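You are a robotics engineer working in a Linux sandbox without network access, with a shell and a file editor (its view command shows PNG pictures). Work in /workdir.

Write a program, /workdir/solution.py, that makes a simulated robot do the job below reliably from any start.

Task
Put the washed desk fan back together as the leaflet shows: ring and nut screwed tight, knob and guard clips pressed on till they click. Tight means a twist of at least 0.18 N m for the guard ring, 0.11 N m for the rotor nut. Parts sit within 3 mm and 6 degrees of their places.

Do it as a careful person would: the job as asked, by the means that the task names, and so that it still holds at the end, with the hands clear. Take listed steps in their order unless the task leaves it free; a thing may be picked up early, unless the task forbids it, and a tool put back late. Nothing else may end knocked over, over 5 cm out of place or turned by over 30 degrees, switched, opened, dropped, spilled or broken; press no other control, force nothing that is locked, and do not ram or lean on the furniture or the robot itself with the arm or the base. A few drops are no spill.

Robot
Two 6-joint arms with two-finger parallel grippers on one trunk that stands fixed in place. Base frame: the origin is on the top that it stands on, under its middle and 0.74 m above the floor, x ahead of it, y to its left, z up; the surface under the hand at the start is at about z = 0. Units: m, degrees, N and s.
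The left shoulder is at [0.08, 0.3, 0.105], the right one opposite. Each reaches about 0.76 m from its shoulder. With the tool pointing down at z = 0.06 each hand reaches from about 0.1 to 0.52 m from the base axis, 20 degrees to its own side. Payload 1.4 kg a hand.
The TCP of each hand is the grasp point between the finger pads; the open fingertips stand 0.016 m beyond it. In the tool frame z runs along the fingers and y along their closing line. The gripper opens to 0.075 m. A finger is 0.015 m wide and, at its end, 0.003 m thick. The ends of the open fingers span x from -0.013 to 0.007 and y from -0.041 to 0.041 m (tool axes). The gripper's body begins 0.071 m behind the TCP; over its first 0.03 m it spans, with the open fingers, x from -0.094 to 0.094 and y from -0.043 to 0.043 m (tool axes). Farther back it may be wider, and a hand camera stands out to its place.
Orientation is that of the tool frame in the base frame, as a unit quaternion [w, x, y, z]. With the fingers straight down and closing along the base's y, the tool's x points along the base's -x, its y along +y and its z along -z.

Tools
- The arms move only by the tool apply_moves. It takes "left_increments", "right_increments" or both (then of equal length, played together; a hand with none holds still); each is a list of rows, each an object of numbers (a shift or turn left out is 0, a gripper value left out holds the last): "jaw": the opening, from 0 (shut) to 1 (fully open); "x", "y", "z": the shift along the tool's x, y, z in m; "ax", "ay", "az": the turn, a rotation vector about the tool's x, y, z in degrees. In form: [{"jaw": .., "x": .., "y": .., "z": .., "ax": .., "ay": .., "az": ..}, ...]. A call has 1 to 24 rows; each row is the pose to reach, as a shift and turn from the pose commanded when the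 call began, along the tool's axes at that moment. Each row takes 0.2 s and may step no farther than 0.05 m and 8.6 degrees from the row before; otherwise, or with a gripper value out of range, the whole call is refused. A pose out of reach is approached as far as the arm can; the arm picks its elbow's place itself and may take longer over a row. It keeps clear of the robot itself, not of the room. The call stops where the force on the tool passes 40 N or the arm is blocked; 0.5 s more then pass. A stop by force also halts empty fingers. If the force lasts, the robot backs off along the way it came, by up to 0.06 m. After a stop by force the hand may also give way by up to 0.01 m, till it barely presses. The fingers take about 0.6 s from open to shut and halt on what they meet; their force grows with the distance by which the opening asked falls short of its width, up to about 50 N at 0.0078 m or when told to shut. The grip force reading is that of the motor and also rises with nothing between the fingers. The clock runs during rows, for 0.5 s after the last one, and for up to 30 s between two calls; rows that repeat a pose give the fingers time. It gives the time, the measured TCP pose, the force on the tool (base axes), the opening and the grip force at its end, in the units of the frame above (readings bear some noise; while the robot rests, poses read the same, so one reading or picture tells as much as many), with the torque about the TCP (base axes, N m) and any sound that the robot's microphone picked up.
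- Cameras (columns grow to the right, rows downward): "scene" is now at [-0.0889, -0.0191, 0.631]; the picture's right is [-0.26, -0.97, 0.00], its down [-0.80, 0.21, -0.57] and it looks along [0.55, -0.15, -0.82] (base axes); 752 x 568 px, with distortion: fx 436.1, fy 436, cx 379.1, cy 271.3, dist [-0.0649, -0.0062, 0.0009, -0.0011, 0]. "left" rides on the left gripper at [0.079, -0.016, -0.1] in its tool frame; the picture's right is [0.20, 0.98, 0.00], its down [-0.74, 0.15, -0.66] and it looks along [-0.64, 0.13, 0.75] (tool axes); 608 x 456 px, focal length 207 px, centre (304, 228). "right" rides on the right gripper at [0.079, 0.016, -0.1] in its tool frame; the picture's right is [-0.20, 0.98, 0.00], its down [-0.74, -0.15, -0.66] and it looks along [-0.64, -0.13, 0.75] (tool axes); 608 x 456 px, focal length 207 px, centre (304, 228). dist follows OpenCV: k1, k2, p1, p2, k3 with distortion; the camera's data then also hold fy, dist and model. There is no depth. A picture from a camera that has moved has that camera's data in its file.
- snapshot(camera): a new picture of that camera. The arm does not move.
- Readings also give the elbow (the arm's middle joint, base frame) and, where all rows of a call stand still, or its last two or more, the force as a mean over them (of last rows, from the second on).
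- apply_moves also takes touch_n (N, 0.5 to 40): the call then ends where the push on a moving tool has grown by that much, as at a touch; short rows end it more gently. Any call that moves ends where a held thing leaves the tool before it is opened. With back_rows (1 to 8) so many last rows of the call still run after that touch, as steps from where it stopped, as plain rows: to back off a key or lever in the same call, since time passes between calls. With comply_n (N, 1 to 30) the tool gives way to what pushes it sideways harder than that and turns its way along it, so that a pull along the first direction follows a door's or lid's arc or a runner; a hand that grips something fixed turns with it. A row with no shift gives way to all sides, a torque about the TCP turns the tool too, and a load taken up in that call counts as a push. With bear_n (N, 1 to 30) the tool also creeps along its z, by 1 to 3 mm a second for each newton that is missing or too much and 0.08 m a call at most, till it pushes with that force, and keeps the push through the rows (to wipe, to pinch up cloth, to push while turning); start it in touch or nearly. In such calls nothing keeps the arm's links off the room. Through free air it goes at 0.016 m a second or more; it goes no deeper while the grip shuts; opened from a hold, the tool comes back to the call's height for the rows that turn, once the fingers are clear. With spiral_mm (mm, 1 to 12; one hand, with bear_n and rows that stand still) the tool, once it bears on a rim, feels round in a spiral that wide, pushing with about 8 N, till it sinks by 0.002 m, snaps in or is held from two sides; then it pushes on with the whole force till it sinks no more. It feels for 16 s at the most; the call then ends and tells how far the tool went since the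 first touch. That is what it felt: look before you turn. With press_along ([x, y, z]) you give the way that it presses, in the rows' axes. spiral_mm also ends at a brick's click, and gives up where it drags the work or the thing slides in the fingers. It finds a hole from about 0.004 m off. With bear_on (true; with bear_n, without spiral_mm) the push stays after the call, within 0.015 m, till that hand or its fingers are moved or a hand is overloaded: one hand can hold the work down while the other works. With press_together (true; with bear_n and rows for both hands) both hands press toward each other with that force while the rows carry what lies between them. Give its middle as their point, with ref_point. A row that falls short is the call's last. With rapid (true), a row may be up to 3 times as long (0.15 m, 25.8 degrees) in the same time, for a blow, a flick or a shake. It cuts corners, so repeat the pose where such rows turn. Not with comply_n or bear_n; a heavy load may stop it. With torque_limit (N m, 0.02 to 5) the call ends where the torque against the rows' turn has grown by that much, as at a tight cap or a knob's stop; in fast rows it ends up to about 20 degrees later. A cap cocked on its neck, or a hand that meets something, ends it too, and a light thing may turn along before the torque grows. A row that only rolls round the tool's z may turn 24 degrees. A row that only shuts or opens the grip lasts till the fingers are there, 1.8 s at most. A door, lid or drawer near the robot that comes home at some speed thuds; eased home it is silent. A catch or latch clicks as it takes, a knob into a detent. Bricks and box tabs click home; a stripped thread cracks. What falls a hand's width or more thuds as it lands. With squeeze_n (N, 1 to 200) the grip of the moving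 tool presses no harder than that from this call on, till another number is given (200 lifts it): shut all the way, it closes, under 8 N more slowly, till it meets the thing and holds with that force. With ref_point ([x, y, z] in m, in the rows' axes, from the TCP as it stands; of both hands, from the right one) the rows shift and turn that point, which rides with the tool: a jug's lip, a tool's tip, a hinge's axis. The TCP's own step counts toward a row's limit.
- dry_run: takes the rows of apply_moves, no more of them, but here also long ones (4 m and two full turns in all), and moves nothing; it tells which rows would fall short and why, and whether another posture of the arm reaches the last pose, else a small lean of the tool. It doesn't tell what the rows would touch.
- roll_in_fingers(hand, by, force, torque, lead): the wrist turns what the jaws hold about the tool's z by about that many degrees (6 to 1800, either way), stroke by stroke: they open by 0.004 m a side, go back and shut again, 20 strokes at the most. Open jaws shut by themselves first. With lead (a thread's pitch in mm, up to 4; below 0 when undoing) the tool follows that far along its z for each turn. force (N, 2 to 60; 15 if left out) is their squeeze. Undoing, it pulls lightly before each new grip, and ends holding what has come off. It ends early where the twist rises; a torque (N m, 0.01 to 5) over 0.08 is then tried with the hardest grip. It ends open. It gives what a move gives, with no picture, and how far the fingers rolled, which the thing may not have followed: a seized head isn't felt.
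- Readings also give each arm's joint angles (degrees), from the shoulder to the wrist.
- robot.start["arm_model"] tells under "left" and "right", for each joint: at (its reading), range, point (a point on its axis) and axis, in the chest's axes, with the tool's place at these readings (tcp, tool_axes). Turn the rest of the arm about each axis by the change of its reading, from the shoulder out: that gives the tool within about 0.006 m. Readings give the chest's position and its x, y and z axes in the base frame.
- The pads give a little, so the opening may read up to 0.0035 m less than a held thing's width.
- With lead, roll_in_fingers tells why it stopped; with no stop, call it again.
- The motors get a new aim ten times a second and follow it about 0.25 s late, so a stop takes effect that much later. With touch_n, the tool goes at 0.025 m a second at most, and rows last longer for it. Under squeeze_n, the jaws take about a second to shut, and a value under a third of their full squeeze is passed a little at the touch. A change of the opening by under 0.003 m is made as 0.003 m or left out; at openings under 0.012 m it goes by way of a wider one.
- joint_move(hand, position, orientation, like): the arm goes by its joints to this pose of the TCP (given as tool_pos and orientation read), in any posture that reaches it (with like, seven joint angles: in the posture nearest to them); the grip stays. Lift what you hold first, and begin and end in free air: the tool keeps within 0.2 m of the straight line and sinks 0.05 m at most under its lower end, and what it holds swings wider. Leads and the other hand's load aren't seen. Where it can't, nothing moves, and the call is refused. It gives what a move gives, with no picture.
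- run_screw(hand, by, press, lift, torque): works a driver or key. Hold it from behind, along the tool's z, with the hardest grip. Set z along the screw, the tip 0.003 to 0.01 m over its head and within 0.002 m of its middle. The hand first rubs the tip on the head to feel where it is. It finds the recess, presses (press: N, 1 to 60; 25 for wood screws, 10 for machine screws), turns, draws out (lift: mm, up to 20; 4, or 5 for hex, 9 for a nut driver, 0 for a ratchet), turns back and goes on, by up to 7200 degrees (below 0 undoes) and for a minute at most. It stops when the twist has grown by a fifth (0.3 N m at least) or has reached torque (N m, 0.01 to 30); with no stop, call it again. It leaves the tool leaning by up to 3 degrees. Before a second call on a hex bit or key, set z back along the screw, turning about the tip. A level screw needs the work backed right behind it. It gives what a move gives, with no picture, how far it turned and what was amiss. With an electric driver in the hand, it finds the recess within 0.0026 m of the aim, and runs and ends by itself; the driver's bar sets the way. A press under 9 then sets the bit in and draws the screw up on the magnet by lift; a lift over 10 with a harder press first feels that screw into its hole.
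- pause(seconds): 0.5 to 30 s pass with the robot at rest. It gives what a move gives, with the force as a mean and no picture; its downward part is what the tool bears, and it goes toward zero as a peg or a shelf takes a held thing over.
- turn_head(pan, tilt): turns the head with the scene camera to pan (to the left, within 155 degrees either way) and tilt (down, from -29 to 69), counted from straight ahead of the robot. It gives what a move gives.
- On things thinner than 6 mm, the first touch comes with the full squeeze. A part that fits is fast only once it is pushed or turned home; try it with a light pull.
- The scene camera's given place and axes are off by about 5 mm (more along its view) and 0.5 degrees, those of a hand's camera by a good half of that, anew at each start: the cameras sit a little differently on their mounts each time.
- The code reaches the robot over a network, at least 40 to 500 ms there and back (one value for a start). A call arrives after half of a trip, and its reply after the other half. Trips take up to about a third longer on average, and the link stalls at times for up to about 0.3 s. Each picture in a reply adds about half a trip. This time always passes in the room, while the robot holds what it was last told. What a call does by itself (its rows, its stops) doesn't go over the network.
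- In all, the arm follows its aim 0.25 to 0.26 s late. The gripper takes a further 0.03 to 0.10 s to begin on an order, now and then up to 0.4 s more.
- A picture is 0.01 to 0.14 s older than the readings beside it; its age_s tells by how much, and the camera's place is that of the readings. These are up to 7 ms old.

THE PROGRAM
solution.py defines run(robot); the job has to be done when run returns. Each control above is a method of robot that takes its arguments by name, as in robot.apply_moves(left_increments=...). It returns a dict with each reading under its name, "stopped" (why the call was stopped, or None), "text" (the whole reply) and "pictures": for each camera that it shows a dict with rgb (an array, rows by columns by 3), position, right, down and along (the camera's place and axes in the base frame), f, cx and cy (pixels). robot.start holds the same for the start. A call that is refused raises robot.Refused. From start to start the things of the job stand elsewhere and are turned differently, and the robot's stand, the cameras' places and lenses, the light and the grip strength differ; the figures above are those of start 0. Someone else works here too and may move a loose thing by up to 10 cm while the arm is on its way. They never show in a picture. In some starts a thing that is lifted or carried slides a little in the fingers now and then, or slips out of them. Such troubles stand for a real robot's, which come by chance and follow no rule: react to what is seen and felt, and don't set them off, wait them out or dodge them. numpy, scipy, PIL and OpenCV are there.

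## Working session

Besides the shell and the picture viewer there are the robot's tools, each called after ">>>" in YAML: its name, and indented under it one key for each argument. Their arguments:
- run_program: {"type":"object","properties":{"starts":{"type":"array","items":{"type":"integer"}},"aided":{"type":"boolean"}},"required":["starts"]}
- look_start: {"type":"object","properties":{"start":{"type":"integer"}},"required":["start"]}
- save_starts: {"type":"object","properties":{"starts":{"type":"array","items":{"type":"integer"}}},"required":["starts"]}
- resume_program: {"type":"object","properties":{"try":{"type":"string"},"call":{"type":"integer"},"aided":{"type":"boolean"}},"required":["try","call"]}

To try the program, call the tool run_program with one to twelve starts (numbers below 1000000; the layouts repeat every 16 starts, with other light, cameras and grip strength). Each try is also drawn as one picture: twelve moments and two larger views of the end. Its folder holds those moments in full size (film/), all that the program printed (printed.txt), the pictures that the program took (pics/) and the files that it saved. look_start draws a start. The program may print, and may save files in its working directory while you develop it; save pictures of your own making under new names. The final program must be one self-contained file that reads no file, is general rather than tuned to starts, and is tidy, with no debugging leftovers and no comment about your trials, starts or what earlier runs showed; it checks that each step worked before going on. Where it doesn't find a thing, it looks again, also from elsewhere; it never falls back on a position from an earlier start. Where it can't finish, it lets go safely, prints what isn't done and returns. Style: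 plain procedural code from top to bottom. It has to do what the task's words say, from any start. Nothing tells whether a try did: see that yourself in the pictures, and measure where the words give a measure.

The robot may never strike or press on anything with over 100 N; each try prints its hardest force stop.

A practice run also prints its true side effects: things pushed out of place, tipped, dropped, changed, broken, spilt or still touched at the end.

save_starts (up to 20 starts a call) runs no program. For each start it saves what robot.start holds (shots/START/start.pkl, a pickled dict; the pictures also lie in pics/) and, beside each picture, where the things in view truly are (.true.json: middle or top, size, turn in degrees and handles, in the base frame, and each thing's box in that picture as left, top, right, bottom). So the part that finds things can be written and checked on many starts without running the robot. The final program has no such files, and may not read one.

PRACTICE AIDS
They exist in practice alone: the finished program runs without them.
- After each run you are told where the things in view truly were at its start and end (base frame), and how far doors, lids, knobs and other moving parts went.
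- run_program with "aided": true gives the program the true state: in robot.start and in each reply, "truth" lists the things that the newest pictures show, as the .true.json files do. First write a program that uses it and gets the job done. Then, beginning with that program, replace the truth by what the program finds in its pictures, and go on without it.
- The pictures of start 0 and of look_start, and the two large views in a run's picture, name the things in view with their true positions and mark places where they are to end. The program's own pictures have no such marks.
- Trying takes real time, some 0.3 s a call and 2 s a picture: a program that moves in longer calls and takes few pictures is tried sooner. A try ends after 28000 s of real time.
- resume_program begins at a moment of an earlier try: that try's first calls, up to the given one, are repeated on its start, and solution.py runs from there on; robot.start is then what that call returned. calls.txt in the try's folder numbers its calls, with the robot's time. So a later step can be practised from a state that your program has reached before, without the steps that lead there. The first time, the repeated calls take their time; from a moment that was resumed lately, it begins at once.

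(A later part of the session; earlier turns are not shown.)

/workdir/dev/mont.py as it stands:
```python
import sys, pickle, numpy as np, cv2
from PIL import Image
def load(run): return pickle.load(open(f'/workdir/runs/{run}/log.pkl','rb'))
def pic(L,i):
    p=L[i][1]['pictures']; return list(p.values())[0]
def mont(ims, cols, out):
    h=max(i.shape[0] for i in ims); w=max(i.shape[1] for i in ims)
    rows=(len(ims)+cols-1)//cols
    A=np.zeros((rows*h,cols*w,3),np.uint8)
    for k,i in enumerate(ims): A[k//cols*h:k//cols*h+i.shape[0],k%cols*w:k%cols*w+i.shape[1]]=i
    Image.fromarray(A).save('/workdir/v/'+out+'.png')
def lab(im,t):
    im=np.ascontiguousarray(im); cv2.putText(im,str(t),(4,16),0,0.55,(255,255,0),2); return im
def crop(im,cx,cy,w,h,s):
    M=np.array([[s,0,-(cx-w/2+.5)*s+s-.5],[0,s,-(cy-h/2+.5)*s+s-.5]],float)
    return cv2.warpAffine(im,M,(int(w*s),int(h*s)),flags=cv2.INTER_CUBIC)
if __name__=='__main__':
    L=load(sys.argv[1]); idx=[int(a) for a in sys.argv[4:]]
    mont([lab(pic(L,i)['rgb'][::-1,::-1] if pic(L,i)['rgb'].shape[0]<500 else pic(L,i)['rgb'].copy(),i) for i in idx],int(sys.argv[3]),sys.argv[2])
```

```bash
cd /workdir && cat dev/hooks.py dev/devlib.py dev/lg.sh dev/see.py dev/ed.py; ls; ls runs 2>/dev/null | tail; ls -d */045* 045* 2>/dev/null
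```

```text
def true_rel(item, rel):
    T = TRUTH.get('now', []); B = [t for t in T if t['name'] == 'desk fan body']; P = [t for t in T if NAMES.get(t['name']) == item['kind']]
    if not B or not P: return ''
    p = min(P, key=lambda t: norm(np.array(t['centre']) - middle_of(item))); b = true_pose(B[0])
    e = apply(rel, UP * height_of(item) / 2) - apply(inv(b), p['centre'])
    return 'ERR %.1f %.1f %.1f tilt %s' % (*e * 1e3, p.get('tilt'))
def _shot(v, name): v['i'] = ncall(); SHOTS[ncall()] = slim(v)
hook('look', after=_shot)
hook('fit', after=lambda vs, views, things, others=(), **k: DRAWN.append(([slim(v) for v in vs], [slim_thing(t) for t in things], [slim_thing(t) for t in others])))
hook('need', before=lambda c, t: c or log('TROUBLE', t))
hook('attempt', before=lambda step, *a: (log('=====', step.__name__, *a), checkpoint(str(a))))
hook('calibrate', after=lambda n, v: log('calibrate', n.astype(int)))
hook('level_stand', after=lambda r, v: log('stand', ps(STAND['pose'])))
hook('find_parts', after=lambda r, *a: log('found', ' '.join('%s %.2f (%.0f %.0f)' % (t['kind'], t.get('merit', 0), *t['pose'][:2, 3] * 1e3) for t in WORLD), 'back %.2f' % FLOOR['back'], {h: round(v, 2) for h, v in FLOOR['side'].items()}))
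_ex = lambda hand, item: log('examine', hand, item['kind'], ps(item['pose']), 'f%.2f' % item['fits'], truly(item['kind'], item['pose']), dn())
hook('examine', after=lambda r, *a: _ex(*a), fail=_ex)
hook('fit_fan', after=lambda r, *a: _M[0] and part('body')['fits'] or log('fan', ps(part('body')['pose']), 'f%.2f l%.2f' % (part('body')['fits'], part('body')['lugs']), dn()))
hook('work_spot', after=lambda r, f: log('spot', ps(r)))
def _ch(r, hand, item, goals, lift, force=0):
    if r[1] is None: return log('choose', hand, item['kind'], 'none')
    T, G = item['pose'] @ r[1], r[2] @ r[1]
    log('choose', hand, item['kind'], 'merit %.2f tilt %.0f aside %.0f %.0f' % (r[0], math.acos(-T[2, 2]) / DEG, wrap(heading_of(T) - bearing(hand, T[:3, 3])) / DEG, wrap(heading_of(G) - bearing(hand, G[:3, 3])) / DEG), 'pinch', apply(r[1], PINCH) * 1e3)
hook('choose', after=_ch)
hook('take', after=lambda r, hand, item, grip: log('take', hand, item['kind'], 'f%.2f gap %.1f' % (item['fits'], finger_gap(hand) * 1e3), 'grip err', gap(inv(grip), item['grip'])[:3] * 1e3, dn()),
     fail=lambda hand, item, grip: log('take failed f%.2f gap %.1f' % (item['fits'], finger_gap(hand) * 1e3), dn()))
_G = [None]
def _sl(hand, rel=None):
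    item = ARM[hand]['load']; g = gap(_G[0], item['grip']); fan = part('body')
    log('  load', item['kind'], 'f%.2f' % item['fits'], 'dgrip', np.round(np.r_[g[:3] * 1e3, g[3:] / DEG], 1), *(['rel', ps(rel), 'w%.2f fan f%.2f l%.2f' % (item['last'], fan['fits'], fan['lugs']), true_rel(item, rel)] if rel is not None else []), dn())
_M = [False]
def _bm(hand, *a): _M[0] = True; _G[0] = ARM[hand]['load']['grip'].copy()
def _am(r, hand, *a): _M[0] = False; _sl(hand, r)
hook('measure', before=_bm, after=_am, fail=lambda hand, *a: _am(None, hand))
hook('see_load', before=lambda hand, *a: _M[0] or _G.__setitem__(0, ARM[hand]['load']['grip'].copy()), after=lambda r, hand, v: _M[0] or _sl(hand), fail=lambda hand, v: _M[0] or _sl(hand))
hook('watch', after=lambda r, hand, s: log('watch', hand, r, 'dist %.0f' % (1e3 * norm(apply(tool_now(hand), ARM[hand]['camera'][:3, 3]) - s.mean(0)))))
hook('travel', after=lambda r, hand, q: r or log('no travel', hand, None if q is None else ps(true_tool(hand, q))))
hook('line_up', before=lambda hand, eyes, place, across: log('line_up', ps(place)))
hook('dip', after=lambda r, hand, p, d: log('  dip %.1f' % (d * 1e3), r, NOW['reply'][hand + '_ft_force']))
hook('press', after=lambda r, hand, p, a, b: log('  press', a, b, r, NOW['reply'][hand + '_ft_force'], 'z %.1f' % (tool_now(hand)[2, 3] * 1e3)))
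def _in(r, views, item):
    t = DRAWN[-1][1][0]
    log('inspect', r, item['kind'], ps(inv(part('body')['pose']) @ t['pose']), 'f%.2f l%.2f' % (t['fits'], t.get('lugs', 0)), truly(item['kind'], t['pose']), truly('body', t['pose']), dn())
hook('sits', after=_in)
hook('find_stray', after=lambda r, item: log('stray', bool(r), item['kind'], ps(inv(part('body')['pose']) @ item['pose']), 'f%.2f l%.2f' % (item['fits'], item['lugs']), dn()))
hook('widest_stroke', after=lambda r, hand, item: log('stroke', hand, np.degrees(r[1:])))
hook('twist', after=lambda r, hand: _TW.append('%.0f:%.2f' % (heading_of(tool_now(hand)) / DEG, r)))
_TW = []
def _sj(r, hand, opening):
    if _TW: log('  twists', ' '.join(dict.fromkeys(_TW)), 'turned', [round(t['turned'] / DEG) for t in FITTED if 'turned' in t]); _TW.clear()
hook('set_jaw', after=_sj)
hook('turn_over', before=lambda hand, item: log('turn_over', hand, ps(item['pose'])))
hook('hand_across', before=lambda hand, item, *a: log('hand_across', hand, ps(item['pose'])))
hook('put_down', before=lambda hand, tools: log('put_down', hand, len(tools), ps(tools[0] @ ARM[hand]['load']['grip'])))
hook('map_rims', after=lambda r, v, item: len(FLOOR['rims']) and log('  rim at %.0f' % (1e3 * np.linalg.norm(FLOOR['rims'][:, :2] - item['pose'][:2, 3], axis=1).min())))
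# development glue: loads src/*.py into one namespace and logs what it does
import glob, pickle, time, os, sys, traceback
_SRC = os.environ.get('FAN_SRC', '/workdir/src')
for _f in sorted(glob.glob(_SRC + '/*.py')):
    exec(compile(open(_f).read(), _f, 'exec'), globals())
np.set_printoptions(precision=2, suppress=True, linewidth=200)
CALLS = [0]; DRAWN = []; SHOTS = {}; TRUTH = {}; OUT = [None]; REPLIES = []
NAMES = {'desk fan body': 'body', 'rear guard': 'rear guard', 'fan rotor': 'rotor', 'front guard': 'front guard', 'speed knob': 'knob', 'guard ring': 'ring', 'rotor nut': 'nut', 'guard clip': 'clip'}
def ncall(): return CALLS[0]
def log(*a):
    if OUT[0]: print('[%d %.0f]' % (ncall(), NOW['reply']['clock'] if 'reply' in NOW else 0), *a, file=OUT[0], flush=True)
def ps(t): return '(%.1f %.1f %.1f | %.1f %.1f %.1f)' % (*t[:3, 3] * 1000, math.asin(np.clip(-t[1, 2], -1, 1)) / DEG, math.asin(np.clip(t[0, 2], -1, 1)) / DEG, yaw_of(t) / DEG) + (' INV' if t[2, 2] < -0.5 else '')
def true_pose(t):
    y = t['yaw'] * DEG; p = np.array(t['centre']); p[2] = t['foot_top_z'][0]
    if t['name'] == 'desk fan body': y -= math.pi / 2; p[:2] -= 0.034 * np.array([math.cos(y), math.sin(y)])
    return upright(p, y)
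def truly(kind, near):
    T = [t for t in TRUTH.get('now', []) if NAMES.get(t['name']) == kind]
    if not T: return ''
    t = min(T, key=lambda t: norm(np.array(t['centre']) - near[:3, 3])); p = true_pose(t)
    return 'T(%.0f %.0f %.0f | tilt %s yaw %.0f)' % (*p[:3, 3] * 1e3, t.get('tilt'), yaw_of(p) / DEG)
class Logged:
    def __init__(s, robot): s._r = robot; s.start = robot.start; s.Refused = robot.Refused
    def __getattr__(s, n):
        def f(**kw):
            try: r = getattr(s._r, n)(**kw)
            except s.Refused as e:
                CALLS[0] += 1; log('REFUSED', n, e); raise
            CALLS[0] += 1
            if 'truth' in r and r.get('pictures'): TRUTH['now'] = r['truth']
            REPLIES.append((CALLS[0], n, {k: v for k, v in r.items() if k not in ('pictures', 'truth', 'text')}))
            odd = [l for l in r['text'].split('\n') if any(k in l.lower() for k in ('heard', 'stopped', 'reach', 'leant', 'left the', 'blocked', 'slid', 'slip'))]
            if odd or r['stopped']: log('  >>', n, r['stopped'], '|'.join(odd)[:300])
            return r
        return f
def hook(name, before=None, after=None, fail=None):
    f = globals()[name]
    def g(*a, **k):
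        if before: before(*a, **k)
        try: r = f(*a, **k)
        except RuntimeError:
            if fail: fail(*a, **k)
            raise
        if after: after(r, *a, **k)
        return r
    globals()[name] = g
def slim(v): return {k: x for k, x in v.items() if isinstance(k, str) and k not in ('smooth', 'marks', 'looks', 'matches', 'maps', 'rgb')}
def slim_thing(t): return {k: t[k] for k in ('kind', 'shape', 'pose', 'fits', 'lugs') if k in t}
def checkpoint(name):
    pickle.dump((ARM, STAND, WORLD, FITTED, FLOOR, {k: v for k, v in NOW.items() if k not in ('robot', 'reply')}, ncall()), open('ck_%d.pkl' % ncall(), 'wb'))
    log('CK', name, 'cpu %.0f' % time.process_time())
def load_state(path):
    a, s, w, fi, fl, n, c = pickle.load(open(path, 'rb'))
    [x.setdefault('barred', []) for x in a.values()]
    ARM.update(a); STAND.update(s); WORLD[:] = w; FITTED[:] = fi; FLOOR.update(fl); NOW.update(n); CALLS[0] = c
    for t in WORLD + FITTED: t['shape'] = SHAPES[t['kind']]
    if part('body') is not None: part('body')['shape'] = fan_shape()
def restore(robot, run, c):
    load_state(glob.glob(f'/workdir/runs/{run}*/ck_{c}.pkl')[0])
    NOW['robot'] = robot; NOW['reply'] = robot.start; NOW.setdefault('stray', None)
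def save():
    pickle.dump((ARM, STAND, SHOTS, DRAWN, REPLIES), open('shots.pkl', 'wb'))
def dn(): return 'd%d' % (len(DRAWN) - 1)
def instrument():
    exec(open('/workdir/dev/hooks.py').read(), globals())
def dev(robot, body=None):
    OUT[0] = open('log.txt', 'w'); instrument()
    try: (body or _run)(Logged(robot))
    except BaseException:
        log(traceback.format_exc()); print(traceback.format_exc()[-700:])
    finally: save()
_run = run
def rest_of(robot, run, c, first):
    restore(robot, run, c)
    for t in WORLD: t.setdefault('lugs', 1.)
    steps = list(STEPS)[first:]
    while steps and attempt(*steps[0]): steps.pop(0)
    attempt(empty_hands); print('left', len(steps))
#!/bin/bash
# lg.sh RUN_START from to [width] : log lines between two calls
f=/workdir/runs/${1/_/_start}/log.txt
awk -F'[][ ]' -v a=$2 -v b=$3 '$2>=a && $2<=b' $f | grep -v " CK " | cut -c1-${4:-170}
# see.py RUN cols size items...   item: d<k> = overlay of fit k (all its views), r<k> = the same without marks, or call[,cx,cy,w] of a shot
import sys; sys.path.insert(0,'/workdir/dev')
from devlib import *
import mont
from PIL import Image
def overlay(view, things, others=(), size=500, pad=14, span=3, box=None, marks=True, zoom=True):
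    S=blockers(view,list(things)+list(others)); TR=[traces(view,t,S) for t in things]; TR=[t for t in TR if len(t['points'])]
    if not TR: return cv2.resize(view['rgb'][::-1,::-1],(size,size*3//4))
    P=np.vstack([t['pixels'] for t in (TR[:1] if zoom else TR)]); lo,hi=P.min(0)-pad,P.max(0)+pad; c=(lo+hi)/2; w=max((hi-lo).max()*(1.5 if zoom and len(TR)>1 else 1),70)
    s=size/w; M=np.array([[s,0,size/2-c[0]*s],[0,s,size/2-c[1]*s]])
    if view['name']!='scene': M=np.array([[-s,0,size/2+c[0]*s],[0,-s,size/2+c[1]*s]])
    im=cv2.warpAffine(view['rgb'],M,(size,size),flags=cv2.INTER_CUBIC)
    for t in TR if marks else []:
        off,cl=find_edges(view,t,span)
        for p,n,o,c_ in zip(t['pixels'],t['normals'],off,cl):
            a=M@[*p,1]; b=M@[*(p+n*o),1]
            if c_>0.15: cv2.line(im,tuple((a*16).astype(int)),tuple((b*16).astype(int)),(255,0,255),1,cv2.LINE_AA,4)
            cv2.circle(im,tuple((a*16).astype(int)),18,(0,0,255) if c_>0.15 else (255,0,0),-1,cv2.LINE_AA,4)
    return im
def folder(run): return glob.glob(f'/workdir/runs/{run}*')[0] if '_' not in run else '/workdir/runs/'+run.replace('_','_start')
def load(run):
    a,h,S,D,R=pickle.load(open(folder(run)+'/shots.pkl','rb')); [x.setdefault('barred',[]) for x in a.values()]; ARM.update(a); STAND.update(h)
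    F=sorted(glob.glob(folder(run)+'/pics/*.png'),key=lambda f:int(os.path.basename(f).split('_')[0]))
    n=[c for c,name,_ in R if name=='snapshot']; FILES[run]=dict(zip(n,F[len(F)-len(n):])); return S,D,R
FILES={}
def with_rgb(run,v):
    return dict(v,rgb=np.array(Image.open(FILES[run][v['i']]).convert('RGB')))
if __name__=='__main__':
    run=sys.argv[1]; S,D,R=load(run); size=int(sys.argv[3]); ims=[]
    for a in sys.argv[4:]:
        if a[0] in 'drw':
            vs,t,o=D[int(a[1:])]
            for v in vs: ims.append(mont.lab(overlay(with_rgb(run,v),t,o,size,marks=a[0]!='r',zoom=a[0]!='w'),f"{a} #{v['i']} {v['name']} %.2f"%t[0].get('fits',0)))
        else:
            k,*c=a.split(','); v=with_rgb(run,S[int(k)]); im=v['rgb'] if v['name']=='scene' else v['rgb'][::-1,::-1]
            if c: im=mont.crop(np.ascontiguousarray(im),int(c[0]),int(c[1]),int(c[2]),int(c[2]),size/int(c[2]))
            else: im=cv2.resize(im,(size,size*3//4),interpolation=cv2.INTER_AREA)
            ims.append(mont.lab(im,k))
    mont.mont(ims,int(sys.argv[2]),'a')
def sub(f, old, new, count=1):
    p='/workdir/src/'+f; s=open(p).read()
    assert s.count(old)>=1, (f, old[:60])
    open(p,'w').write(s.replace(old,new,count))
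def between(f, start, end, new):
    p='/workdir/src/'+f; s=open(p).read()
    i=s.index(start); j=s.index(end,i) if end else len(s)
    open(p,'w').write(s[:i]+new+s[j:])
dev
pics
runs
shots
solution.py
src
src_036
src_041
src_043
src_old
start0
v
042_start154
042_start155
043_start3
044_start3
045_start156
045_start157
045_start158
045_start159
045_start167
045_start170
runs/045_start156
runs/045_start157
runs/045_start158
runs/045_start159
runs/045_start167
runs/045_start170
```

```bash
cd /workdir && cp -r src src_045 && grep -n "TROUBLE\|REFUSED\|=====" runs/045_start157/log.txt | cut -c1-150 | head -60; echo; grep -n "TROUBLE\|REFUSED\|=====" runs/045_start158/log.txt | cut -c1-150
```

```text
5:[56 98] ===== place_body body
12:[81 155] ===== mount knob
33:[119 225] ===== mount rear guard
60:[183 319] ===== mount ring
64:[193 340] TROUBLE the ring has been moved
84:[255 440] ===== screw ring
100:[321 591] ===== mount rotor
116:[368 666] ===== mount nut
132:[404 724] ===== screw nut
162:[532 1058] ===== mount front guard
179:[593 1149] ===== mount clip
185:[606 1187] TROUBLE the clip has been moved
188:[610 1192] REFUSED joint_move it found no way there; nothing moved
211:[662 1301] TROUBLE the clip is not where it was seen
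235:[724 1413] ===== mount clip
257:[765 1482] ===== mount clip
298:[874 1633] TROUBLE the clip does not click
329:[980 1830] ===== mount clip
334:[981 1835] TROUBLE cannot look at the clip
341:[1002 1870] TROUBLE cannot look at the clip
348:[1020 1898] TROUBLE cannot look at the clip
355:[1038 1926] TROUBLE cannot look at the clip
362:[1056 1954] TROUBLE cannot look at the clip
369:[1074 1982] TROUBLE cannot look at the clip
376:[1092 2009] TROUBLE cannot look at the clip
378:[1092 2009] ===== empty_hands

5:[56 98] ===== place_body body
12:[81 155] ===== mount knob
35:[122 220] ===== mount rear guard
59:[204 337] TROUBLE the rear guard does not sit right
82:[292 491] ===== mount ring
99:[337 560] ===== screw ring
115:[400 706] ===== mount rotor
121:[416 739] TROUBLE cannot lift the rotor
136:[468 828] ===== mount nut
152:[505 888] ===== screw nut
182:[633 1228] ===== mount front guard
196:[670 1294] ===== mount clip
216:[713 1372] ===== mount clip
241:[770 1465] ===== mount clip
267:[825 1559] ===== mount clip
287:[869 1633] ===== empty_hands
```

```bash
cd /workdir && dev/lg.sh 045_157 593 1002 165
```

```text
[593 1149] fan (265.7 143.8 -0.3 | 0.7 0.4 -179.7) f0.53 l0.82 d326
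[593 1149] inspect True front guard (0.9 -0.5 153.7 | 0.4 0.3 -89.4) f0.56 l0.52 T(266 142 153 | tilt 0 yaw 1) T(267 142 0 | tilt 0 yaw -178) d327
[593 1149] ===== mount clip
[601 1168]   rim at 16
[601 1168] examine right clip (207.6 -316.4 4.7 | -2.8 -2.8 13.2) f0.91 T(212 -313 0 | tilt 0 yaw 132) d337
[601 1168] choose right clip merit 0.16 tilt 34 aside 91 -19 pinch [ 0.17 -0.26 16.87]
[602 1175] choose left clip merit 0.42 tilt 44 aside 20 -28 pinch [-0.85  2.34 12.62]
[606 1187] TROUBLE the clip has been moved
[606 1187] take failed f0.24 gap 26.5 d338
[609 1190]   >> apply_moves None left hand out of reach, approached as far as the arm can: row 6 (row 6: the arm would meet the other arm; short by 0.004 m and 0.0 d
[610 1192] REFUSED joint_move it found no way there; nothing moved
[630 1228] fan (264.7 139.2 -1.3 | 0.1 -0.1 -179.8) f0.66 l0.78 d340
[630 1228] found body 0.76 (265 139) clip 0.88 (263 459) clip 0.88 (332 -222) clip 0.76 (206 -312) clip 0.69 (221 297) back 0.55 {'left': np.float64(0.76), 'right': 
[636 1240]   rim at 16
[636 1240] examine right clip (207.9 -316.3 4.1 | -3.0 -2.2 6.0) f0.91 T(212 -313 0 | tilt 0 yaw 132) d350
[636 1240] choose right clip merit 0.16 tilt 20 aside -49 -19 pinch [ 0.14 -0.26 15.91]
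[637 1247] choose left clip merit 0.20 tilt 44 aside 13 -37 pinch [-0.85  2.34 12.61]
[637 1247] hand_across right (207.9 -316.3 4.1 | -3.0 -2.2 6.0)
[637 1247] choose right clip merit 0.52 tilt 15 aside 12 -81 pinch [-2.49  0.   11.5 ]
[637 1247] choose left clip merit 0.67 tilt 32 aside 32 -15 pinch [ 0.    0.   12.27]
[643 1261] take right clip f0.88 gap 13.1 grip err [-0.31 -0.    0.22] d351
[645 1264]   load clip f0.71 dgrip [-0.3  0.  -0.2 -0.   0.  -0. ] d352
[645 1264] put_down right 1 (164.0 -3.0 0.0 | 0.0 0.0 -10.0)
[646 1264]   >> apply_moves None the right forearm leant on something, up to 5 N
[647 1269]   >> apply_moves None the right forearm leant on something, up to 12 N
[648 1271]   >> apply_moves None the right forearm leant on something, up to 13 N
[649 1272]   >> apply_moves None the right forearm leant on something, up to 16 N
[650 1273]   >> apply_moves None the right forearm leant on something, up to 16 N
[651 1275]   >> apply_moves None the right forearm leant on something, up to 13 N
[651 1276]   dip 4.0 True [-0.8, -6.3, 3.8]
[652 1276]   >> apply_moves None the right forearm leant on something, up to 9 N
[653 1277]   >> apply_moves None the right forearm leant on something, up to 7 N
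[654 1278]   >> apply_moves None the right forearm leant on something, up to 6 N
[662 1301] TROUBLE the clip is not where it was seen
[662 1301] examine left clip (169.5 12.5 -4.9 | -0.4 -2.4 -27.2) f0.02 T(208 49 -1 | tilt 90 yaw -40) d362
[683 1338] fan (264.5 139.6 -0.7 | -0.1 -0.4 179.0) f0.65 l0.72 d366
[683 1338] found body 0.76 (264 140) clip 0.89 (335 -222) clip 0.88 (263 459) clip 0.87 (206 48) clip 0.69 (221 297) back 0.55 {'left': np.float64(0.76), 'right': 0.
[689 1355]   rim at 30
[689 1355] examine left clip (219.2 295.9 -0.2 | 1.0 -1.1 -0.3) f0.83 T(220 298 0 | tilt 0 yaw -55) d376
[689 1355] choose left clip merit 0.71 tilt 35 aside -81 -17 pinch [-0.    0.   12.38]
[696 1370] take left clip f0.77 gap 13.3 grip err [ 0.45  0.   -0.17] d377
[698 1373]   load clip f0.84 dgrip [-0.5 -0.1 -0.   0.  -1.2 -0. ] d378
[701 1386] watch right True dist 244
[701 1386] line_up (72.7 -71.0 167.0 | -0.0 0.0 -149.3)
[703 1386]   load clip f0.90 dgrip [-0.1 -0.1  0.7 -0.   1.2  0. ] rel (70.6 -69.9 182.2 | -1.1 -1.4 -149.4) w0.80 fan f0.67 l0.69 ERR 0.4 2.3 -0.3 tilt 1 d383
[710 1393]   load clip f0.81 dgrip [ 0.4 -0.1 -0.7  0.  -0.1 -0. ] rel (76.9 -72.1 174.0 | -0.3 0.7 -149.5) w0.80 fan f0.67 l0.74 ERR 1.0 2.0 0.5 tilt 1 d389
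[711 1397]   dip 12.8 True [-3.4, 2.4, 3.6]
[713 1397]   load clip f0.91 dgrip [-0.3  0.1  0.9 -0.   1.3  0. ] rel (72.1 -69.3 164.4 | -2.9 -4.8 -149.5) w0.84 fan f0.68 l0.69 ERR 0.5 2.1 -0.1 tilt 4 d394
[714 1399]   press 3 6 True [-0.7, 2.2, 6.1] z 182.5
[715 1400]   press 6 9 True [0.7, -0.7, 7.1] z 177.4
[716 1402]   press 9 12 True [-2.2, 1.3, 11.3] z 176.4
[717 1403]   press 12 15 True [-2.2, 0.4, 13.2] z 175.5
[718 1404]   press 15 18 True [-3.3, 2.0, 17.3] z 175.3
[719 1405]   press 18 21 True [-3.7, 3.2, 18.9] z 174.9
[720 1405]   >> apply_moves None heard: snap
[720 1407]   press 21 24 True [-4.2, 3.0, 21.1] z 172.7
[721 1408]   press 24 0 True [-0.9, 2.8, 2.2] z 176.0
[724 1413] ===== mount clip
[731 1429]   rim at 36
[731 1429] examine left clip (260.3 457.8 4.6 | 0.9 -0.0 1.8) f0.96 T(261 461 5 | tilt 0 yaw -66) d404
[731 1429] choose left clip merit 0.64 tilt 17 aside 4 -0 pinch [ 0.   -0.   11.42]
[739 1443] take left clip f0.97 gap 13.1 grip err [ 0.73  0.   -0.08] d405
[741 1446]   load clip f1.00 dgrip [-0.5 -0.2 -0.4  0.   0.2 -0. ] d406
[744 1457] watch right True dist 199
[744 1457] line_up (-71.8 70.1 167.0 | -0.0 0.0 100.7)
[746 1457]   load clip f0.80 dgrip [ 0.1 -0.  -0.2  0.1  0.6 -0. ] rel (-72.7 72.6 176.2 | -0.5 -1.5 100.4) w0.76 fan f0.67 l0.80 ERR -1.9 -1.3 0.7 tilt 2 d410
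[751 1461]   load clip f0.70 dgrip [ 0.  -0.1  0.1  0.  -0.1 -0. ] rel (-71.1 69.8 171.7 | 0.6 0.4 99.4) w0.58 fan f0.69 l0.63 ERR -2.0 -1.3 0.2 tilt 1 d418
[752 1465]   dip 9.9 True [-1.6, 1.7, -1.0]
[754 1465]   load clip f0.69 dgrip [-0.3 -0.1  0.1 -0.  -0.4 -0. ] rel (-70.2 65.6 156.0 | -0.2 -1.4 104.4) w0.15 fan f0.44 l0.51 ERR 0.6 -6.4 -4.5 tilt 1 d439
[755 1468]   press 3 6 True [0.7, -2.3, 6.1] z 178.5
[756 1470]   press 6 9 True [-0.4, -0.9, 7.4] z 178.3
[757 1471]   press 9 12 True [1.3, -2.0, 12.5] z 177.8
[758 1472]   press 12 15 True [2.2, -2.1, 15.2] z 177.5
[759 1473]   press 15 18 True [2.1, -2.0, 15.9] z 177.0
[760 1475]   press 18 21 True [0.8, -1.3, 17.6] z 175.8
[761 1475]   >> apply_moves None heard: snap
[761 1476]   press 21 24 True [0.5, -3.4, 20.7] z 173.5
[762 1478]   press 24 0 True [-1.5, 1.0, 0.3] z 177.9
[765 1482] ===== mount clip
[772 1499] examine right clip (331.4 -225.1 7.6 | 0.4 -1.8 14.7) f0.94 T(335 -222 5 | tilt 0 yaw -57) d449
[772 1499] choose right clip merit 0.70 tilt 45 aside -72 -26 pinch [-0.    0.   12.48]
[779 1514] take right clip f0.82 gap 13.0 grip err [ 0.5  -0.   -0.34] d450
[781 1516]   load clip f0.59 dgrip [ 1.9  0.   1.1 -0.1  1.4  0.1] d452
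[785 1532] watch left True dist 219
[785 1532] line_up (70.9 72.8 167.0 | -0.0 0.0 -59.3)
[787 1532]   load clip f0.62 dgrip [ 0.6  0.4 -1.4 -0.   5.3  0.4] rel (67.9 66.9 181.4 | 4.2 -3.7 -64.6) w0.40 fan f0.66 l0.68 ERR 1.4 4.4 -0.1 tilt 3 d463
[794 1541]   load clip f0.48 dgrip [ 0.4 -0.2 -1.8  1.   7.7 -0.6] rel (73.0 74.4 171.9 | 6.5 -5.4 -65.3) w0.34 fan f0.64 l0.74 ERR 1.3 4.6 0.3 tilt 6 d473
[800 1548]   load clip f0.62 dgrip [ 1.3  0.5 -1.1  0.   3.8 -0.7] rel (71.4 75.4 171.6 | 2.3 -4.5 -63.3) w0.57 fan f0.62 l0.69 ERR 3.8 5.1 -1.0 tilt 13 d482
[806 1554]   load clip f0.62 dgrip [-0.8  0.   1.2  0.   0.5 -0. ] rel (71.5 74.7 172.7 | -1.1 -3.0 -61.1) w0.61 fan f0.57 l0.54 ERR 5.1 5.9 -0.8 tilt 17 d502
[812 1562]   load clip f0.69 dgrip [ 0.5 -0.  -0.8  0.   0.7 -0. ] rel (70.4 74.0 172.8 | 0.2 -2.7 -60.1) w0.57 fan f0.59 l0.62 ERR 5.1 6.0 -0.7 tilt 17 d510
[817 1570]   dip 9.4 True [-2.8, -2.8, 0.4]
[819 1570]   load clip f0.53 dgrip [ 0.7 -0.2 -1.4  0.  -0.8 -0.1] rel (70.6 74.7 166.6 | 0.5 -3.0 -59.6) w0.55 fan f0.61 l0.64 ERR 5.2 7.6 -0.9 tilt 16 d520
[820 1574] line_up (71.8 73.9 167.0 | -0.0 0.0 -59.3)
[822 1574]   load clip f0.57 dgrip [-0.1  0.1  0.4 -0.   0.1  0.1] rel (70.2 75.2 171.4 | -0.2 -2.8 -59.6) w0.57 fan f0.58 l0.69 ERR 4.8 7.3 -1.1 tilt 16 d530
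[828 1580]   load clip f0.61 dgrip [ 0.4  0.2 -0.3 -0.   0.3  0.1] rel (71.9 75.4 172.9 | 0.1 -3.2 -58.1) w0.51 fan f0.58 l0.63 ERR 5.5 7.4 -0.6 tilt 16 d539
[834 1586]   load clip f0.52 dgrip [ 0.1  0.1 -0.1 -0.  -0.5  0. ] rel (71.7 75.0 172.7 | -0.2 -2.9 -57.1) w0.40 fan f0.59 l0.65 ERR 5.3 7.0 -0.8 tilt 16 d549
[840 1593]   load clip f0.51 dgrip [ 1.6  0.1 -2.5 -0.  -0.7  0.1] rel (71.3 75.3 171.6 | -0.1 -1.7 -55.0) w0.36 fan f0.61 l0.71 ERR 5.1 8.3 -1.9 tilt 16 d558
[841 1596]   dip 9.4 True [-1.1, -4.3, 1.5]
[843 1596]   load clip f0.54 dgrip [-0.3  0.2  0.3  0.  -0.1  0. ] rel (70.5 74.9 166.4 | 0.6 -2.1 -55.1) w0.47 fan f0.60 l0.67 ERR 5.3 7.8 -1.1 tilt 15 d566
[844 1600] line_up (69.9 71.5 167.0 | -0.0 0.0 -59.3)
[846 1600]   load clip f0.58 dgrip [-0.1  0.1 -0.1 -0.  -0.7  0.1] rel (69.2 76.8 172.2 | -0.8 -1.3 -55.4) w0.43 fan f0.60 l0.66 ERR 5.1 7.9 -1.3 tilt 16 d575
[852 1606]   load clip f0.61 dgrip [-0.9 -0.   1.7 -0.   0.1  0.1] rel (70.5 71.7 172.8 | -1.6 -2.3 -55.2) w0.47 fan f0.57 l0.65 ERR 5.2 8.0 -0.7 tilt 16 d585
[858 1612]   load clip f0.47 dgrip [ 0.6  0.1 -0.6 -0.   0.6  0.1] rel (69.8 72.0 171.7 | -0.8 -2.5 -54.2) w0.41 fan f0.59 l0.70 ERR 5.5 7.1 -1.8 tilt 16 d594
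[859 1616]   dip 9.4 True [-1.7, -5.1, 1.8]
[861 1616]   load clip f0.53 dgrip [ 1.  -0.9 -1.7  1.1 -0.3 -1. ] rel (69.2 73.8 171.2 | -0.3 -1.1 -54.8) w0.42 fan f0.60 l0.67 ERR 5.0 8.8 -1.3 tilt 16 d604
[862 1619]   press 3 8 True [-0.6, -1.9, 2.8] z 177.4
[864 1619]   load clip f0.60 dgrip [-2.7  0.9  4.3 -0.4  1.5 -0.3] rel (63.5 80.3 157.2 | 4.4 -2.3 -55.5) w0.50 fan f0.61 l0.71 ERR 3.2 4.7 -0.4 tilt 14 d613
[865 1621]   press 3 6 True [-1.4, 0.0, 7.0] z 177.1
[866 1623]   press 6 9 True [-1.4, -0.6, 9.4] z 176.4
[867 1624]   press 9 12 True [-2.9, -0.1, 12.8] z 174.7
[868 1625]   press 12 15 True [-1.9, -0.7, 14.3] z 170.9
[869 1626]   press 15 18 True [-2.8, -1.9, 16.5] z 168.8
[870 1628]   press 18 21 True [-4.3, -4.1, 18.0] z 165.8
[871 1629]   press 21 24 True [-4.4, -4.2, 23.4] z 164.8
[872 1630]   press 24 27 True [-4.1, -4.0, 26.0] z 163.9
[873 1630]   >> apply_moves stopped in row 3 (right hand): the arm was blocked; the commanded pose is now the measured one stopped in row 3 (right hand): the arm was
[873 1632]   press 27 30 False [-2.0, -5.0, 4.4] z 183.1
[874 1633]   press 0 0 True [-0.1, 0.1, 2.8] z 178.5
[874 1633] TROUBLE the clip does not click
[878 1641] put_down right 7 (330.3 -222.9 7.3 | 0.4 -1.8 14.7)
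[885 1655]   dip 4.0 True [-1.1, -2.2, 15.7]
[887 1656]   >> apply_moves None right hand out of reach, approached as far as the arm can: row 1 (row 1: the arm can't take that pose from this posture; short by 0.
[909 1698] fan (264.0 138.8 -0.2 | -0.1 -0.1 179.1) f0.66 l0.75 d615
[909 1698] found body 0.76 (264 139) clip 0.89 (353 -282) clip 0.87 (206 51) back 0.55 {'left': np.float64(0.76), 'right': 0.49}
[916 1713] fan (264.1 138.4 -0.5 | 0.1 -0.1 179.1) f0.68 l0.75 d617
[916 1713] stray False clip (68.4 71.2 145.9 | 7.7 -0.5 -60.6) f0.07 l0.00 d619
[923 1730]   rim at 43
[923 1730] examine right clip (349.5 -290.1 15.2 | -81.9 7.3 82.0) f0.75 T(355 -279 2 | tilt 90 yaw 174) d629
[923 1730] turn_over right (349.5 -290.1 15.2 | -81.9 7.3 82.0)
[931 1745] take right clip f0.72 gap 13.1 grip err [-1.17 -0.    0.62] d630
[933 1747]   load clip f0.67 dgrip [ 0.8  0.3  1.   0.3 -6.6  0.4] d632
[933 1747] put_down right 6 (395.5 -190.7 7.1 | -15.7 10.0 56.2)
[938 1758]   dip 4.0 True [-2.0, -0.2, 1.6]
[947 1776] examine right clip (395.6 -191.9 6.5 | -0.6 -2.5 11.3) f0.93 T(399 -189 5 | tilt 0 yaw -153) d642
[947 1776] choose right clip merit 0.71 tilt 44 aside 64 -21 pinch [ 0.    0.   12.48]
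[955 1792] take right clip f0.86 gap 13.0 grip err [ 0.61 -0.    0.14] d643
[957 1794]   load clip f0.70 dgrip [-0.3  0.1 -0.3 -0.   0.4  0. ] d644
[961 1809] watch left True dist 219
[961 1809] line_up (70.9 72.8 167.0 | -0.0 -0.0 160.7)
[963 1809]   load clip f0.82 dgrip [-1.8 -0.1  3.1  0.  -0.6 -0. ] rel (68.8 72.6 175.5 | 0.8 0.5 160.6) w0.96 fan f0.64 l0.69 ERR -1.2 0.5 -0.0 tilt 0 d649
[969 1815]   load clip f0.87 dgrip [ 0.1 -0.1 -0.  -0.   0.2  0. ] rel (71.0 73.3 172.8 | 1.3 -0.3 161.2) w0.97 fan f0.66 l0.69 ERR -2.0 1.1 0.3 tilt 1 d653
[970 1818]   dip 10.1 True [-0.4, -2.7, -0.4]
[972 1818]   load clip f0.80 dgrip [ 0.1 -0.1 -0.   0.   0.4 -0. ] rel (70.7 71.7 164.3 | 2.6 -0.6 161.2) w1.00 fan f0.65 l0.67 ERR -1.4 1.4 -0.2 tilt 2 d657
[973 1820]   press 3 6 True [-0.3, 2.2, 6.4] z 181.3
[974 1821]   press 6 9 True [-1.1, -1.9, 7.6] z 179.9
[975 1822]   press 9 12 True [-1.9, 0.4, 11.4] z 179.0
[976 1822]   >> apply_moves None heard: snap
[976 1824]   press 12 15 True [-1.5, -1.4, 14.1] z 177.2
[977 1825]   press 15 0 True [-0.3, 1.1, 1.2] z 180.9
[980 1830] ===== mount clip
[981 1835] no travel left None
[981 1835] no travel left None
[981 1835] no travel left None
[981 1835] TROUBLE cannot look at the clip
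[981 1835] examine left clip (206.0 51.0 0.0 | -0.0 0.0 0.0) f0.00 T(208 49 -1 | tilt 90 yaw -40) d657
[1002 1870] fan (264.2 138.8 -0.4 | -0.0 -0.2 179.0) f0.66 l0.73 d659
[1002 1870] found body 0.76 (264 139) clip 0.86 (206 51) back 0.55 {'left': np.float64(0.76), 'right': 0.49}
[1002 1870] no travel left None
[1002 1870] no travel left None
[1002 1870] no travel left None
[1002 1870] TROUBLE cannot look at the clip
[1002 1870] examine left clip (206.0 51.0 0.0 | -0.0 0.0 0.0) f0.00 T(208 49 -1 | tilt 90 yaw -40) d659
```

```bash
cd /workdir && python dev/see.py 045_157 4 380 d452 d463 r463 d482 r482 w482 && echo ok
```

```text
ok
```

View /workdir/v/a.png

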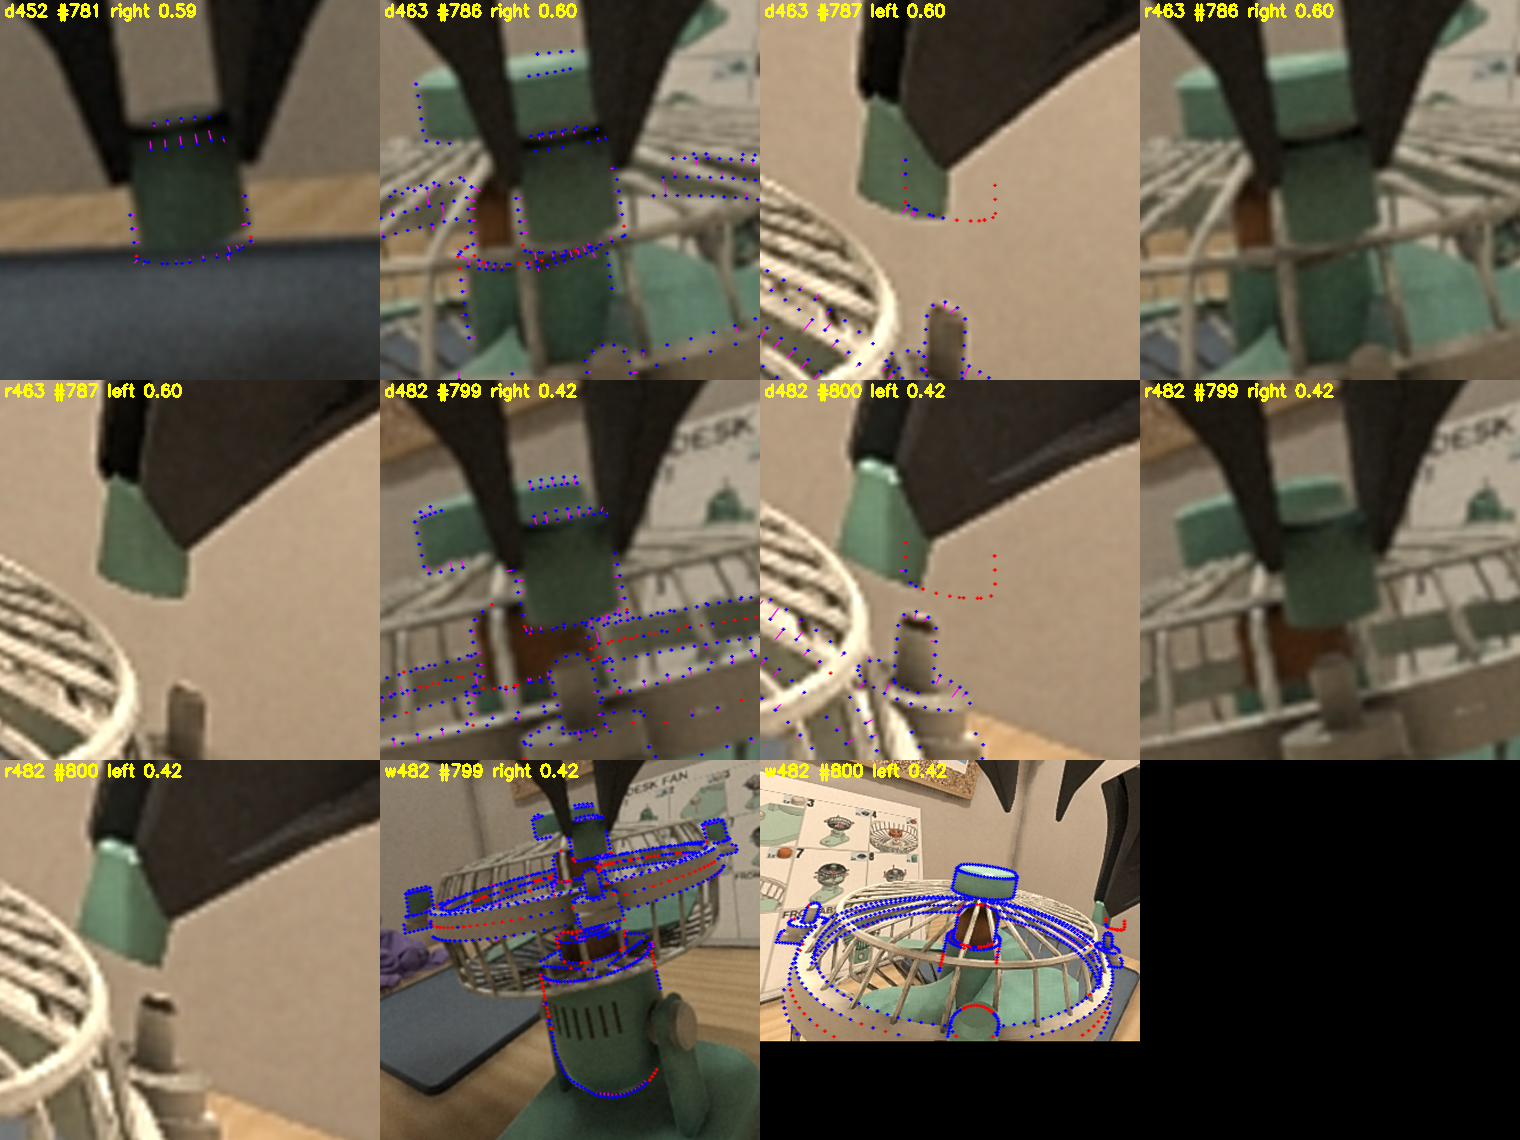

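```bash
cd /workdir && dev/lg.sh 045_158 122 292 175; dev/lg.sh 045_158 400 440 220
```

```text
[122 220] ===== mount rear guard
[130 241] examine left rear guard (493.8 544.7 4.3 | -0.0 -0.1 52.2) f0.84 T(492 547 5 | tilt 0 yaw -37) d48
[130 241] choose left rear guard merit 0.96 tilt 24 aside 3 4 pinch [15.23 86.37 42.92]
[140 256] take left rear guard f0.78 gap 5.8 grip err [10.61  0.95  0.87] d49
[142 258]   load rear guard f0.38 dgrip [-6.1  2.6 13.2 -5.9 -3.5 -4.6] d52
[145 271] watch right True dist 311
[145 271] line_up (0.0 0.0 168.0 | -0.0 0.0 -180.0)
[147 271]   load rear guard f0.37 dgrip [-0.1  1.5  0.1 -1.2  0.4 -0.1] rel (-1.3 -4.4 182.5 | -1.6 -0.4 -178.9) w0.35 fan f0.63 l0.65 ERR -3.7 0.7 -3.5 tilt 4 d62
[151 275]   load rear guard f0.36 dgrip [-0.   0.2  0.2 -0.2 -0.   0.1] rel (1.8 -1.4 172.4 | -0.1 1.3 -179.0) w0.32 fan f0.58 l0.44 ERR -2.7 1.7 -2.6 tilt 3 d72
[151 275] line_up (0.0 0.0 121.0 | -0.0 0.0 -180.0)
[153 275]   load rear guard f0.36 dgrip [ 0.3 -0.  -0.4 -0.   0.2 -0.2] rel (2.4 -1.6 172.7 | -0.1 1.1 -179.2) w0.32 fan f0.62 l0.56 ERR -2.1 1.5 -2.3 tilt 3 d82
[160 286]   load rear guard f0.42 dgrip [ 0.3 -0.1 -0.3 -0.   0.1  0. ] rel (2.3 0.6 124.0 | 0.2 0.9 179.8) w0.41 fan f0.56 l0.58 ERR -2.2 1.6 -3.0 tilt 2 d92
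[165 291]   load rear guard f0.42 dgrip [ 0.   0.   0.1 -0.1 -0.   0. ] rel (0.1 -0.5 125.8 | -0.1 1.4 180.0) w0.41 fan f0.58 l0.59 ERR -2.1 0.7 -3.2 tilt 3 d102
[165 291] line_up (0.2 -0.1 108.7 | -0.0 0.0 -180.0)
[167 291]   load rear guard f0.42 dgrip [-0.   0.1  0.  -0.1 -0.1  0.1] rel (0.1 -0.8 125.9 | -0.0 1.6 -179.7) w0.42 fan f0.55 l0.53 ERR -2.0 0.4 -3.1 tilt 3 d112
[174 301]   load rear guard f0.41 dgrip [ 0.   0.   0.   0.1  0.1 -0.1] rel (-1.2 1.9 112.3 | 0.2 1.6 -179.8) w0.40 fan f0.56 l0.63 ERR -3.2 1.9 -3.7 tilt 2 d122
[180 308]   load rear guard f0.41 dgrip [ 0.1 -0.  -0.  -0.   0.2 -0. ] rel (-1.2 0.7 113.4 | -0.0 1.4 179.8) w0.40 fan f0.54 l0.35 ERR -2.4 1.9 -3.7 tilt 2 d132
[186 315]   load rear guard f0.41 dgrip [-0.1 -0.3  0.4 -0.1 -0.1 -0.1] rel (-1.4 0.7 112.7 | -0.1 2.0 180.0) w0.39 fan f0.54 l0.30 ERR -3.4 2.0 -4.3 tilt 3 d142
[192 321]   load rear guard f0.41 dgrip [ 0.   0.1 -0.3 -0.2 -0.1  0. ] rel (-1.4 0.4 112.6 | -0.7 1.7 179.5) w0.39 fan f0.53 l0.55 ERR -2.5 2.0 -4.4 tilt 3 d152
[197 330]   dip 13.1 True [-1.0, 0.9, 0.1]
[199 330]   load rear guard f0.38 dgrip [ 0.2 -0.9 -0.5  0.4 -0.5 -0. ] rel (-0.7 2.7 105.7 | 0.5 0.0 -178.7) w0.36 fan f0.52 l0.62 ERR -2.6 2.6 -4.3 tilt 2 d162
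[204 337] fan (263.2 138.9 -0.5 | -0.2 0.3 173.9) f0.56 l0.44 d164
[204 337] inspect False rear guard (0.0 -0.4 105.2 | -0.3 -0.1 -178.8) f0.33 l0.30 T(259 141 100 | tilt 5 yaw -101) T(264 142 0 | tilt 0 yaw 176) d165
[204 337] TROUBLE the rear guard does not sit right
[226 378] fan (264.8 139.8 -3.5 | 0.7 0.6 176.1) f0.50 l0.71 d167
[226 378] found body 0.74 (265 140) front guard 0.72 (446 -234) rotor 0.83 (302 -75) ring 0.85 (449 369) nut 0.88 (323 360) clip 0.91 (299 402) clip 0.84 (248 -216) clip 0.81 
[246 413] found body 0.74 (265 140) front guard 0.75 (446 -234) rotor 0.88 (302 -81) ring 0.89 (455 372) nut 0.91 (323 357) clip 0.93 (299 399) clip 0.91 (206 -333) clip 0.87 
[252 430] fan (263.4 140.0 0.5 | 0.0 0.2 175.2) f0.62 l0.35 d169
[252 430] stray True rear guard (2.2 0.9 107.3 | 0.5 5.1 173.7) f0.77 l0.92 d172
[253 437] choose left rear guard merit 0.96 tilt 29 aside -2 4 pinch [15.23 86.37 42.92]
[253 437] choose right rear guard merit 0.83 tilt 33 aside -7 -0 pinch [-86.37  15.23  43.27]
[263 453] take left rear guard f0.75 gap 5.5 grip err [7.35 0.38 1.62] d173
[266 464] watch right True dist 311
[266 464] line_up (0.0 0.0 168.0 | -0.0 -0.0 -180.0)
[268 464]   load rear guard f0.49 dgrip [-1.9  2.8  7.5 -4.3 -1.5  2.1] rel (-5.3 -4.3 178.8 | -4.5 2.3 179.3) w0.46 fan f0.65 l0.58 ERR 0.9 -0.2 0.6 tilt 5 d183
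[272 469]   load rear guard f0.58 dgrip [-0.   1.  -0.5  0.1  0.7  0.5] rel (1.6 -0.5 171.5 | -0.4 0.7 -179.8) w0.44 fan f0.70 l0.52 ERR 0.2 -1.0 0.5 tilt 1 d192
[272 469] line_up (0.0 0.0 121.0 | -0.0 -0.0 -180.0)
[274 469]   load rear guard f0.57 dgrip [-0.1  0.   0.2 -0.  -0.   0. ] rel (1.3 -0.4 171.2 | -0.4 0.6 -179.9) w0.41 fan f0.71 l0.57 ERR 0.8 -0.9 0.1 tilt 1 d200
[278 475]   load rear guard f0.60 dgrip [-0.1 -0.   0.6 -0.1 -0.1 -0. ] rel (0.4 -0.0 124.9 | -0.4 1.1 179.3) w0.53 fan f0.57 l0.25 ERR 0.1 -0.5 -0.1 tilt 1 d208
[278 475] line_up (0.2 -0.0 108.7 | -0.0 -0.0 -180.0)
[280 475]   load rear guard f0.59 dgrip [ 0.1  0.2 -0.3 -0.1  0.1  0. ] rel (0.7 -0.3 125.2 | -0.6 1.1 179.2) w0.49 fan f0.59 l0.33 ERR 0.5 -0.7 0.2 tilt 1 d216
[284 481]   load rear guard f0.59 dgrip [-0.2 -0.   0.4 -0.1 -0.1  0. ] rel (0.4 0.8 113.5 | 0.0 0.9 179.9) w0.50 fan f0.57 l0.25 ERR 0.1 0.1 -0.5 tilt 1 d224
[285 485]   dip 12.8 True [-2.1, 1.2, 1.9]
[287 485]   load rear guard f0.55 dgrip [ 0.4 -0.4 -1.1  0.6  0.2  0. ] rel (0.5 0.2 106.1 | 0.4 -1.6 179.1) w0.41 fan f0.58 l0.74 ERR 0.8 -0.5 0.1 tilt 2 d232
[292 491] fan (263.1 139.3 -0.2 | 0.2 0.2 175.0) f0.61 l0.69 d234
[292 491] inspect True rear guard (0.2 0.4 105.4 | 0.3 0.4 179.6) f0.62 l0.66 T(264 141 105 | tilt 0 yaw -95) T(264 142 0 | tilt 0 yaw 176) d235
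[292 491] ===== mount ring
[400 706] fan (263.5 140.0 0.5 | -0.0 0.2 176.1) f0.76 l0.88 d276
[400 706] inspect True ring (-0.2 -0.4 109.2 | -0.3 -0.0 139.7) f0.81 l0.00 T(265 141 109 | tilt 0 yaw 36) T(265 142 0 | tilt 0 yaw 176) d277
[400 706] ===== mount rotor
[407 724] examine right rotor (299.4 -81.0 7.0 | 0.2 0.3 35.8) f0.83 T(304 -79 5 | tilt 0 yaw -55) d278
[407 724] choose right rotor merit 0.82 tilt 32 aside -17 11 pinch [-0.   -0.   29.77]
[415 737] take right rotor f0.72 gap 33.6 grip err [-0.   -0.   -0.07] d279
[416 737]   >> apply_moves stopped in row 7 (right hand): the held thing left the tool; the commanded pose is now the measured one stopped in row 7 (right hand): the held thing left the tool; the commanded pose is now th
[416 739] TROUBLE cannot lift the rotor
[436 772] fan (263.3 140.2 0.1 | 0.1 0.1 176.0) f0.78 l0.86 d281
[436 772] found body 0.74 (263 140) front guard 0.72 (446 -234) rotor 0.86 (299 -81) nut 0.86 (323 357) clip 0.90 (299 402) clip 0.83 (251 -213) clip 0.78 (263 297) clip 0.77 (206 -333) back 0.56 {'left': np.float64(0.78
```

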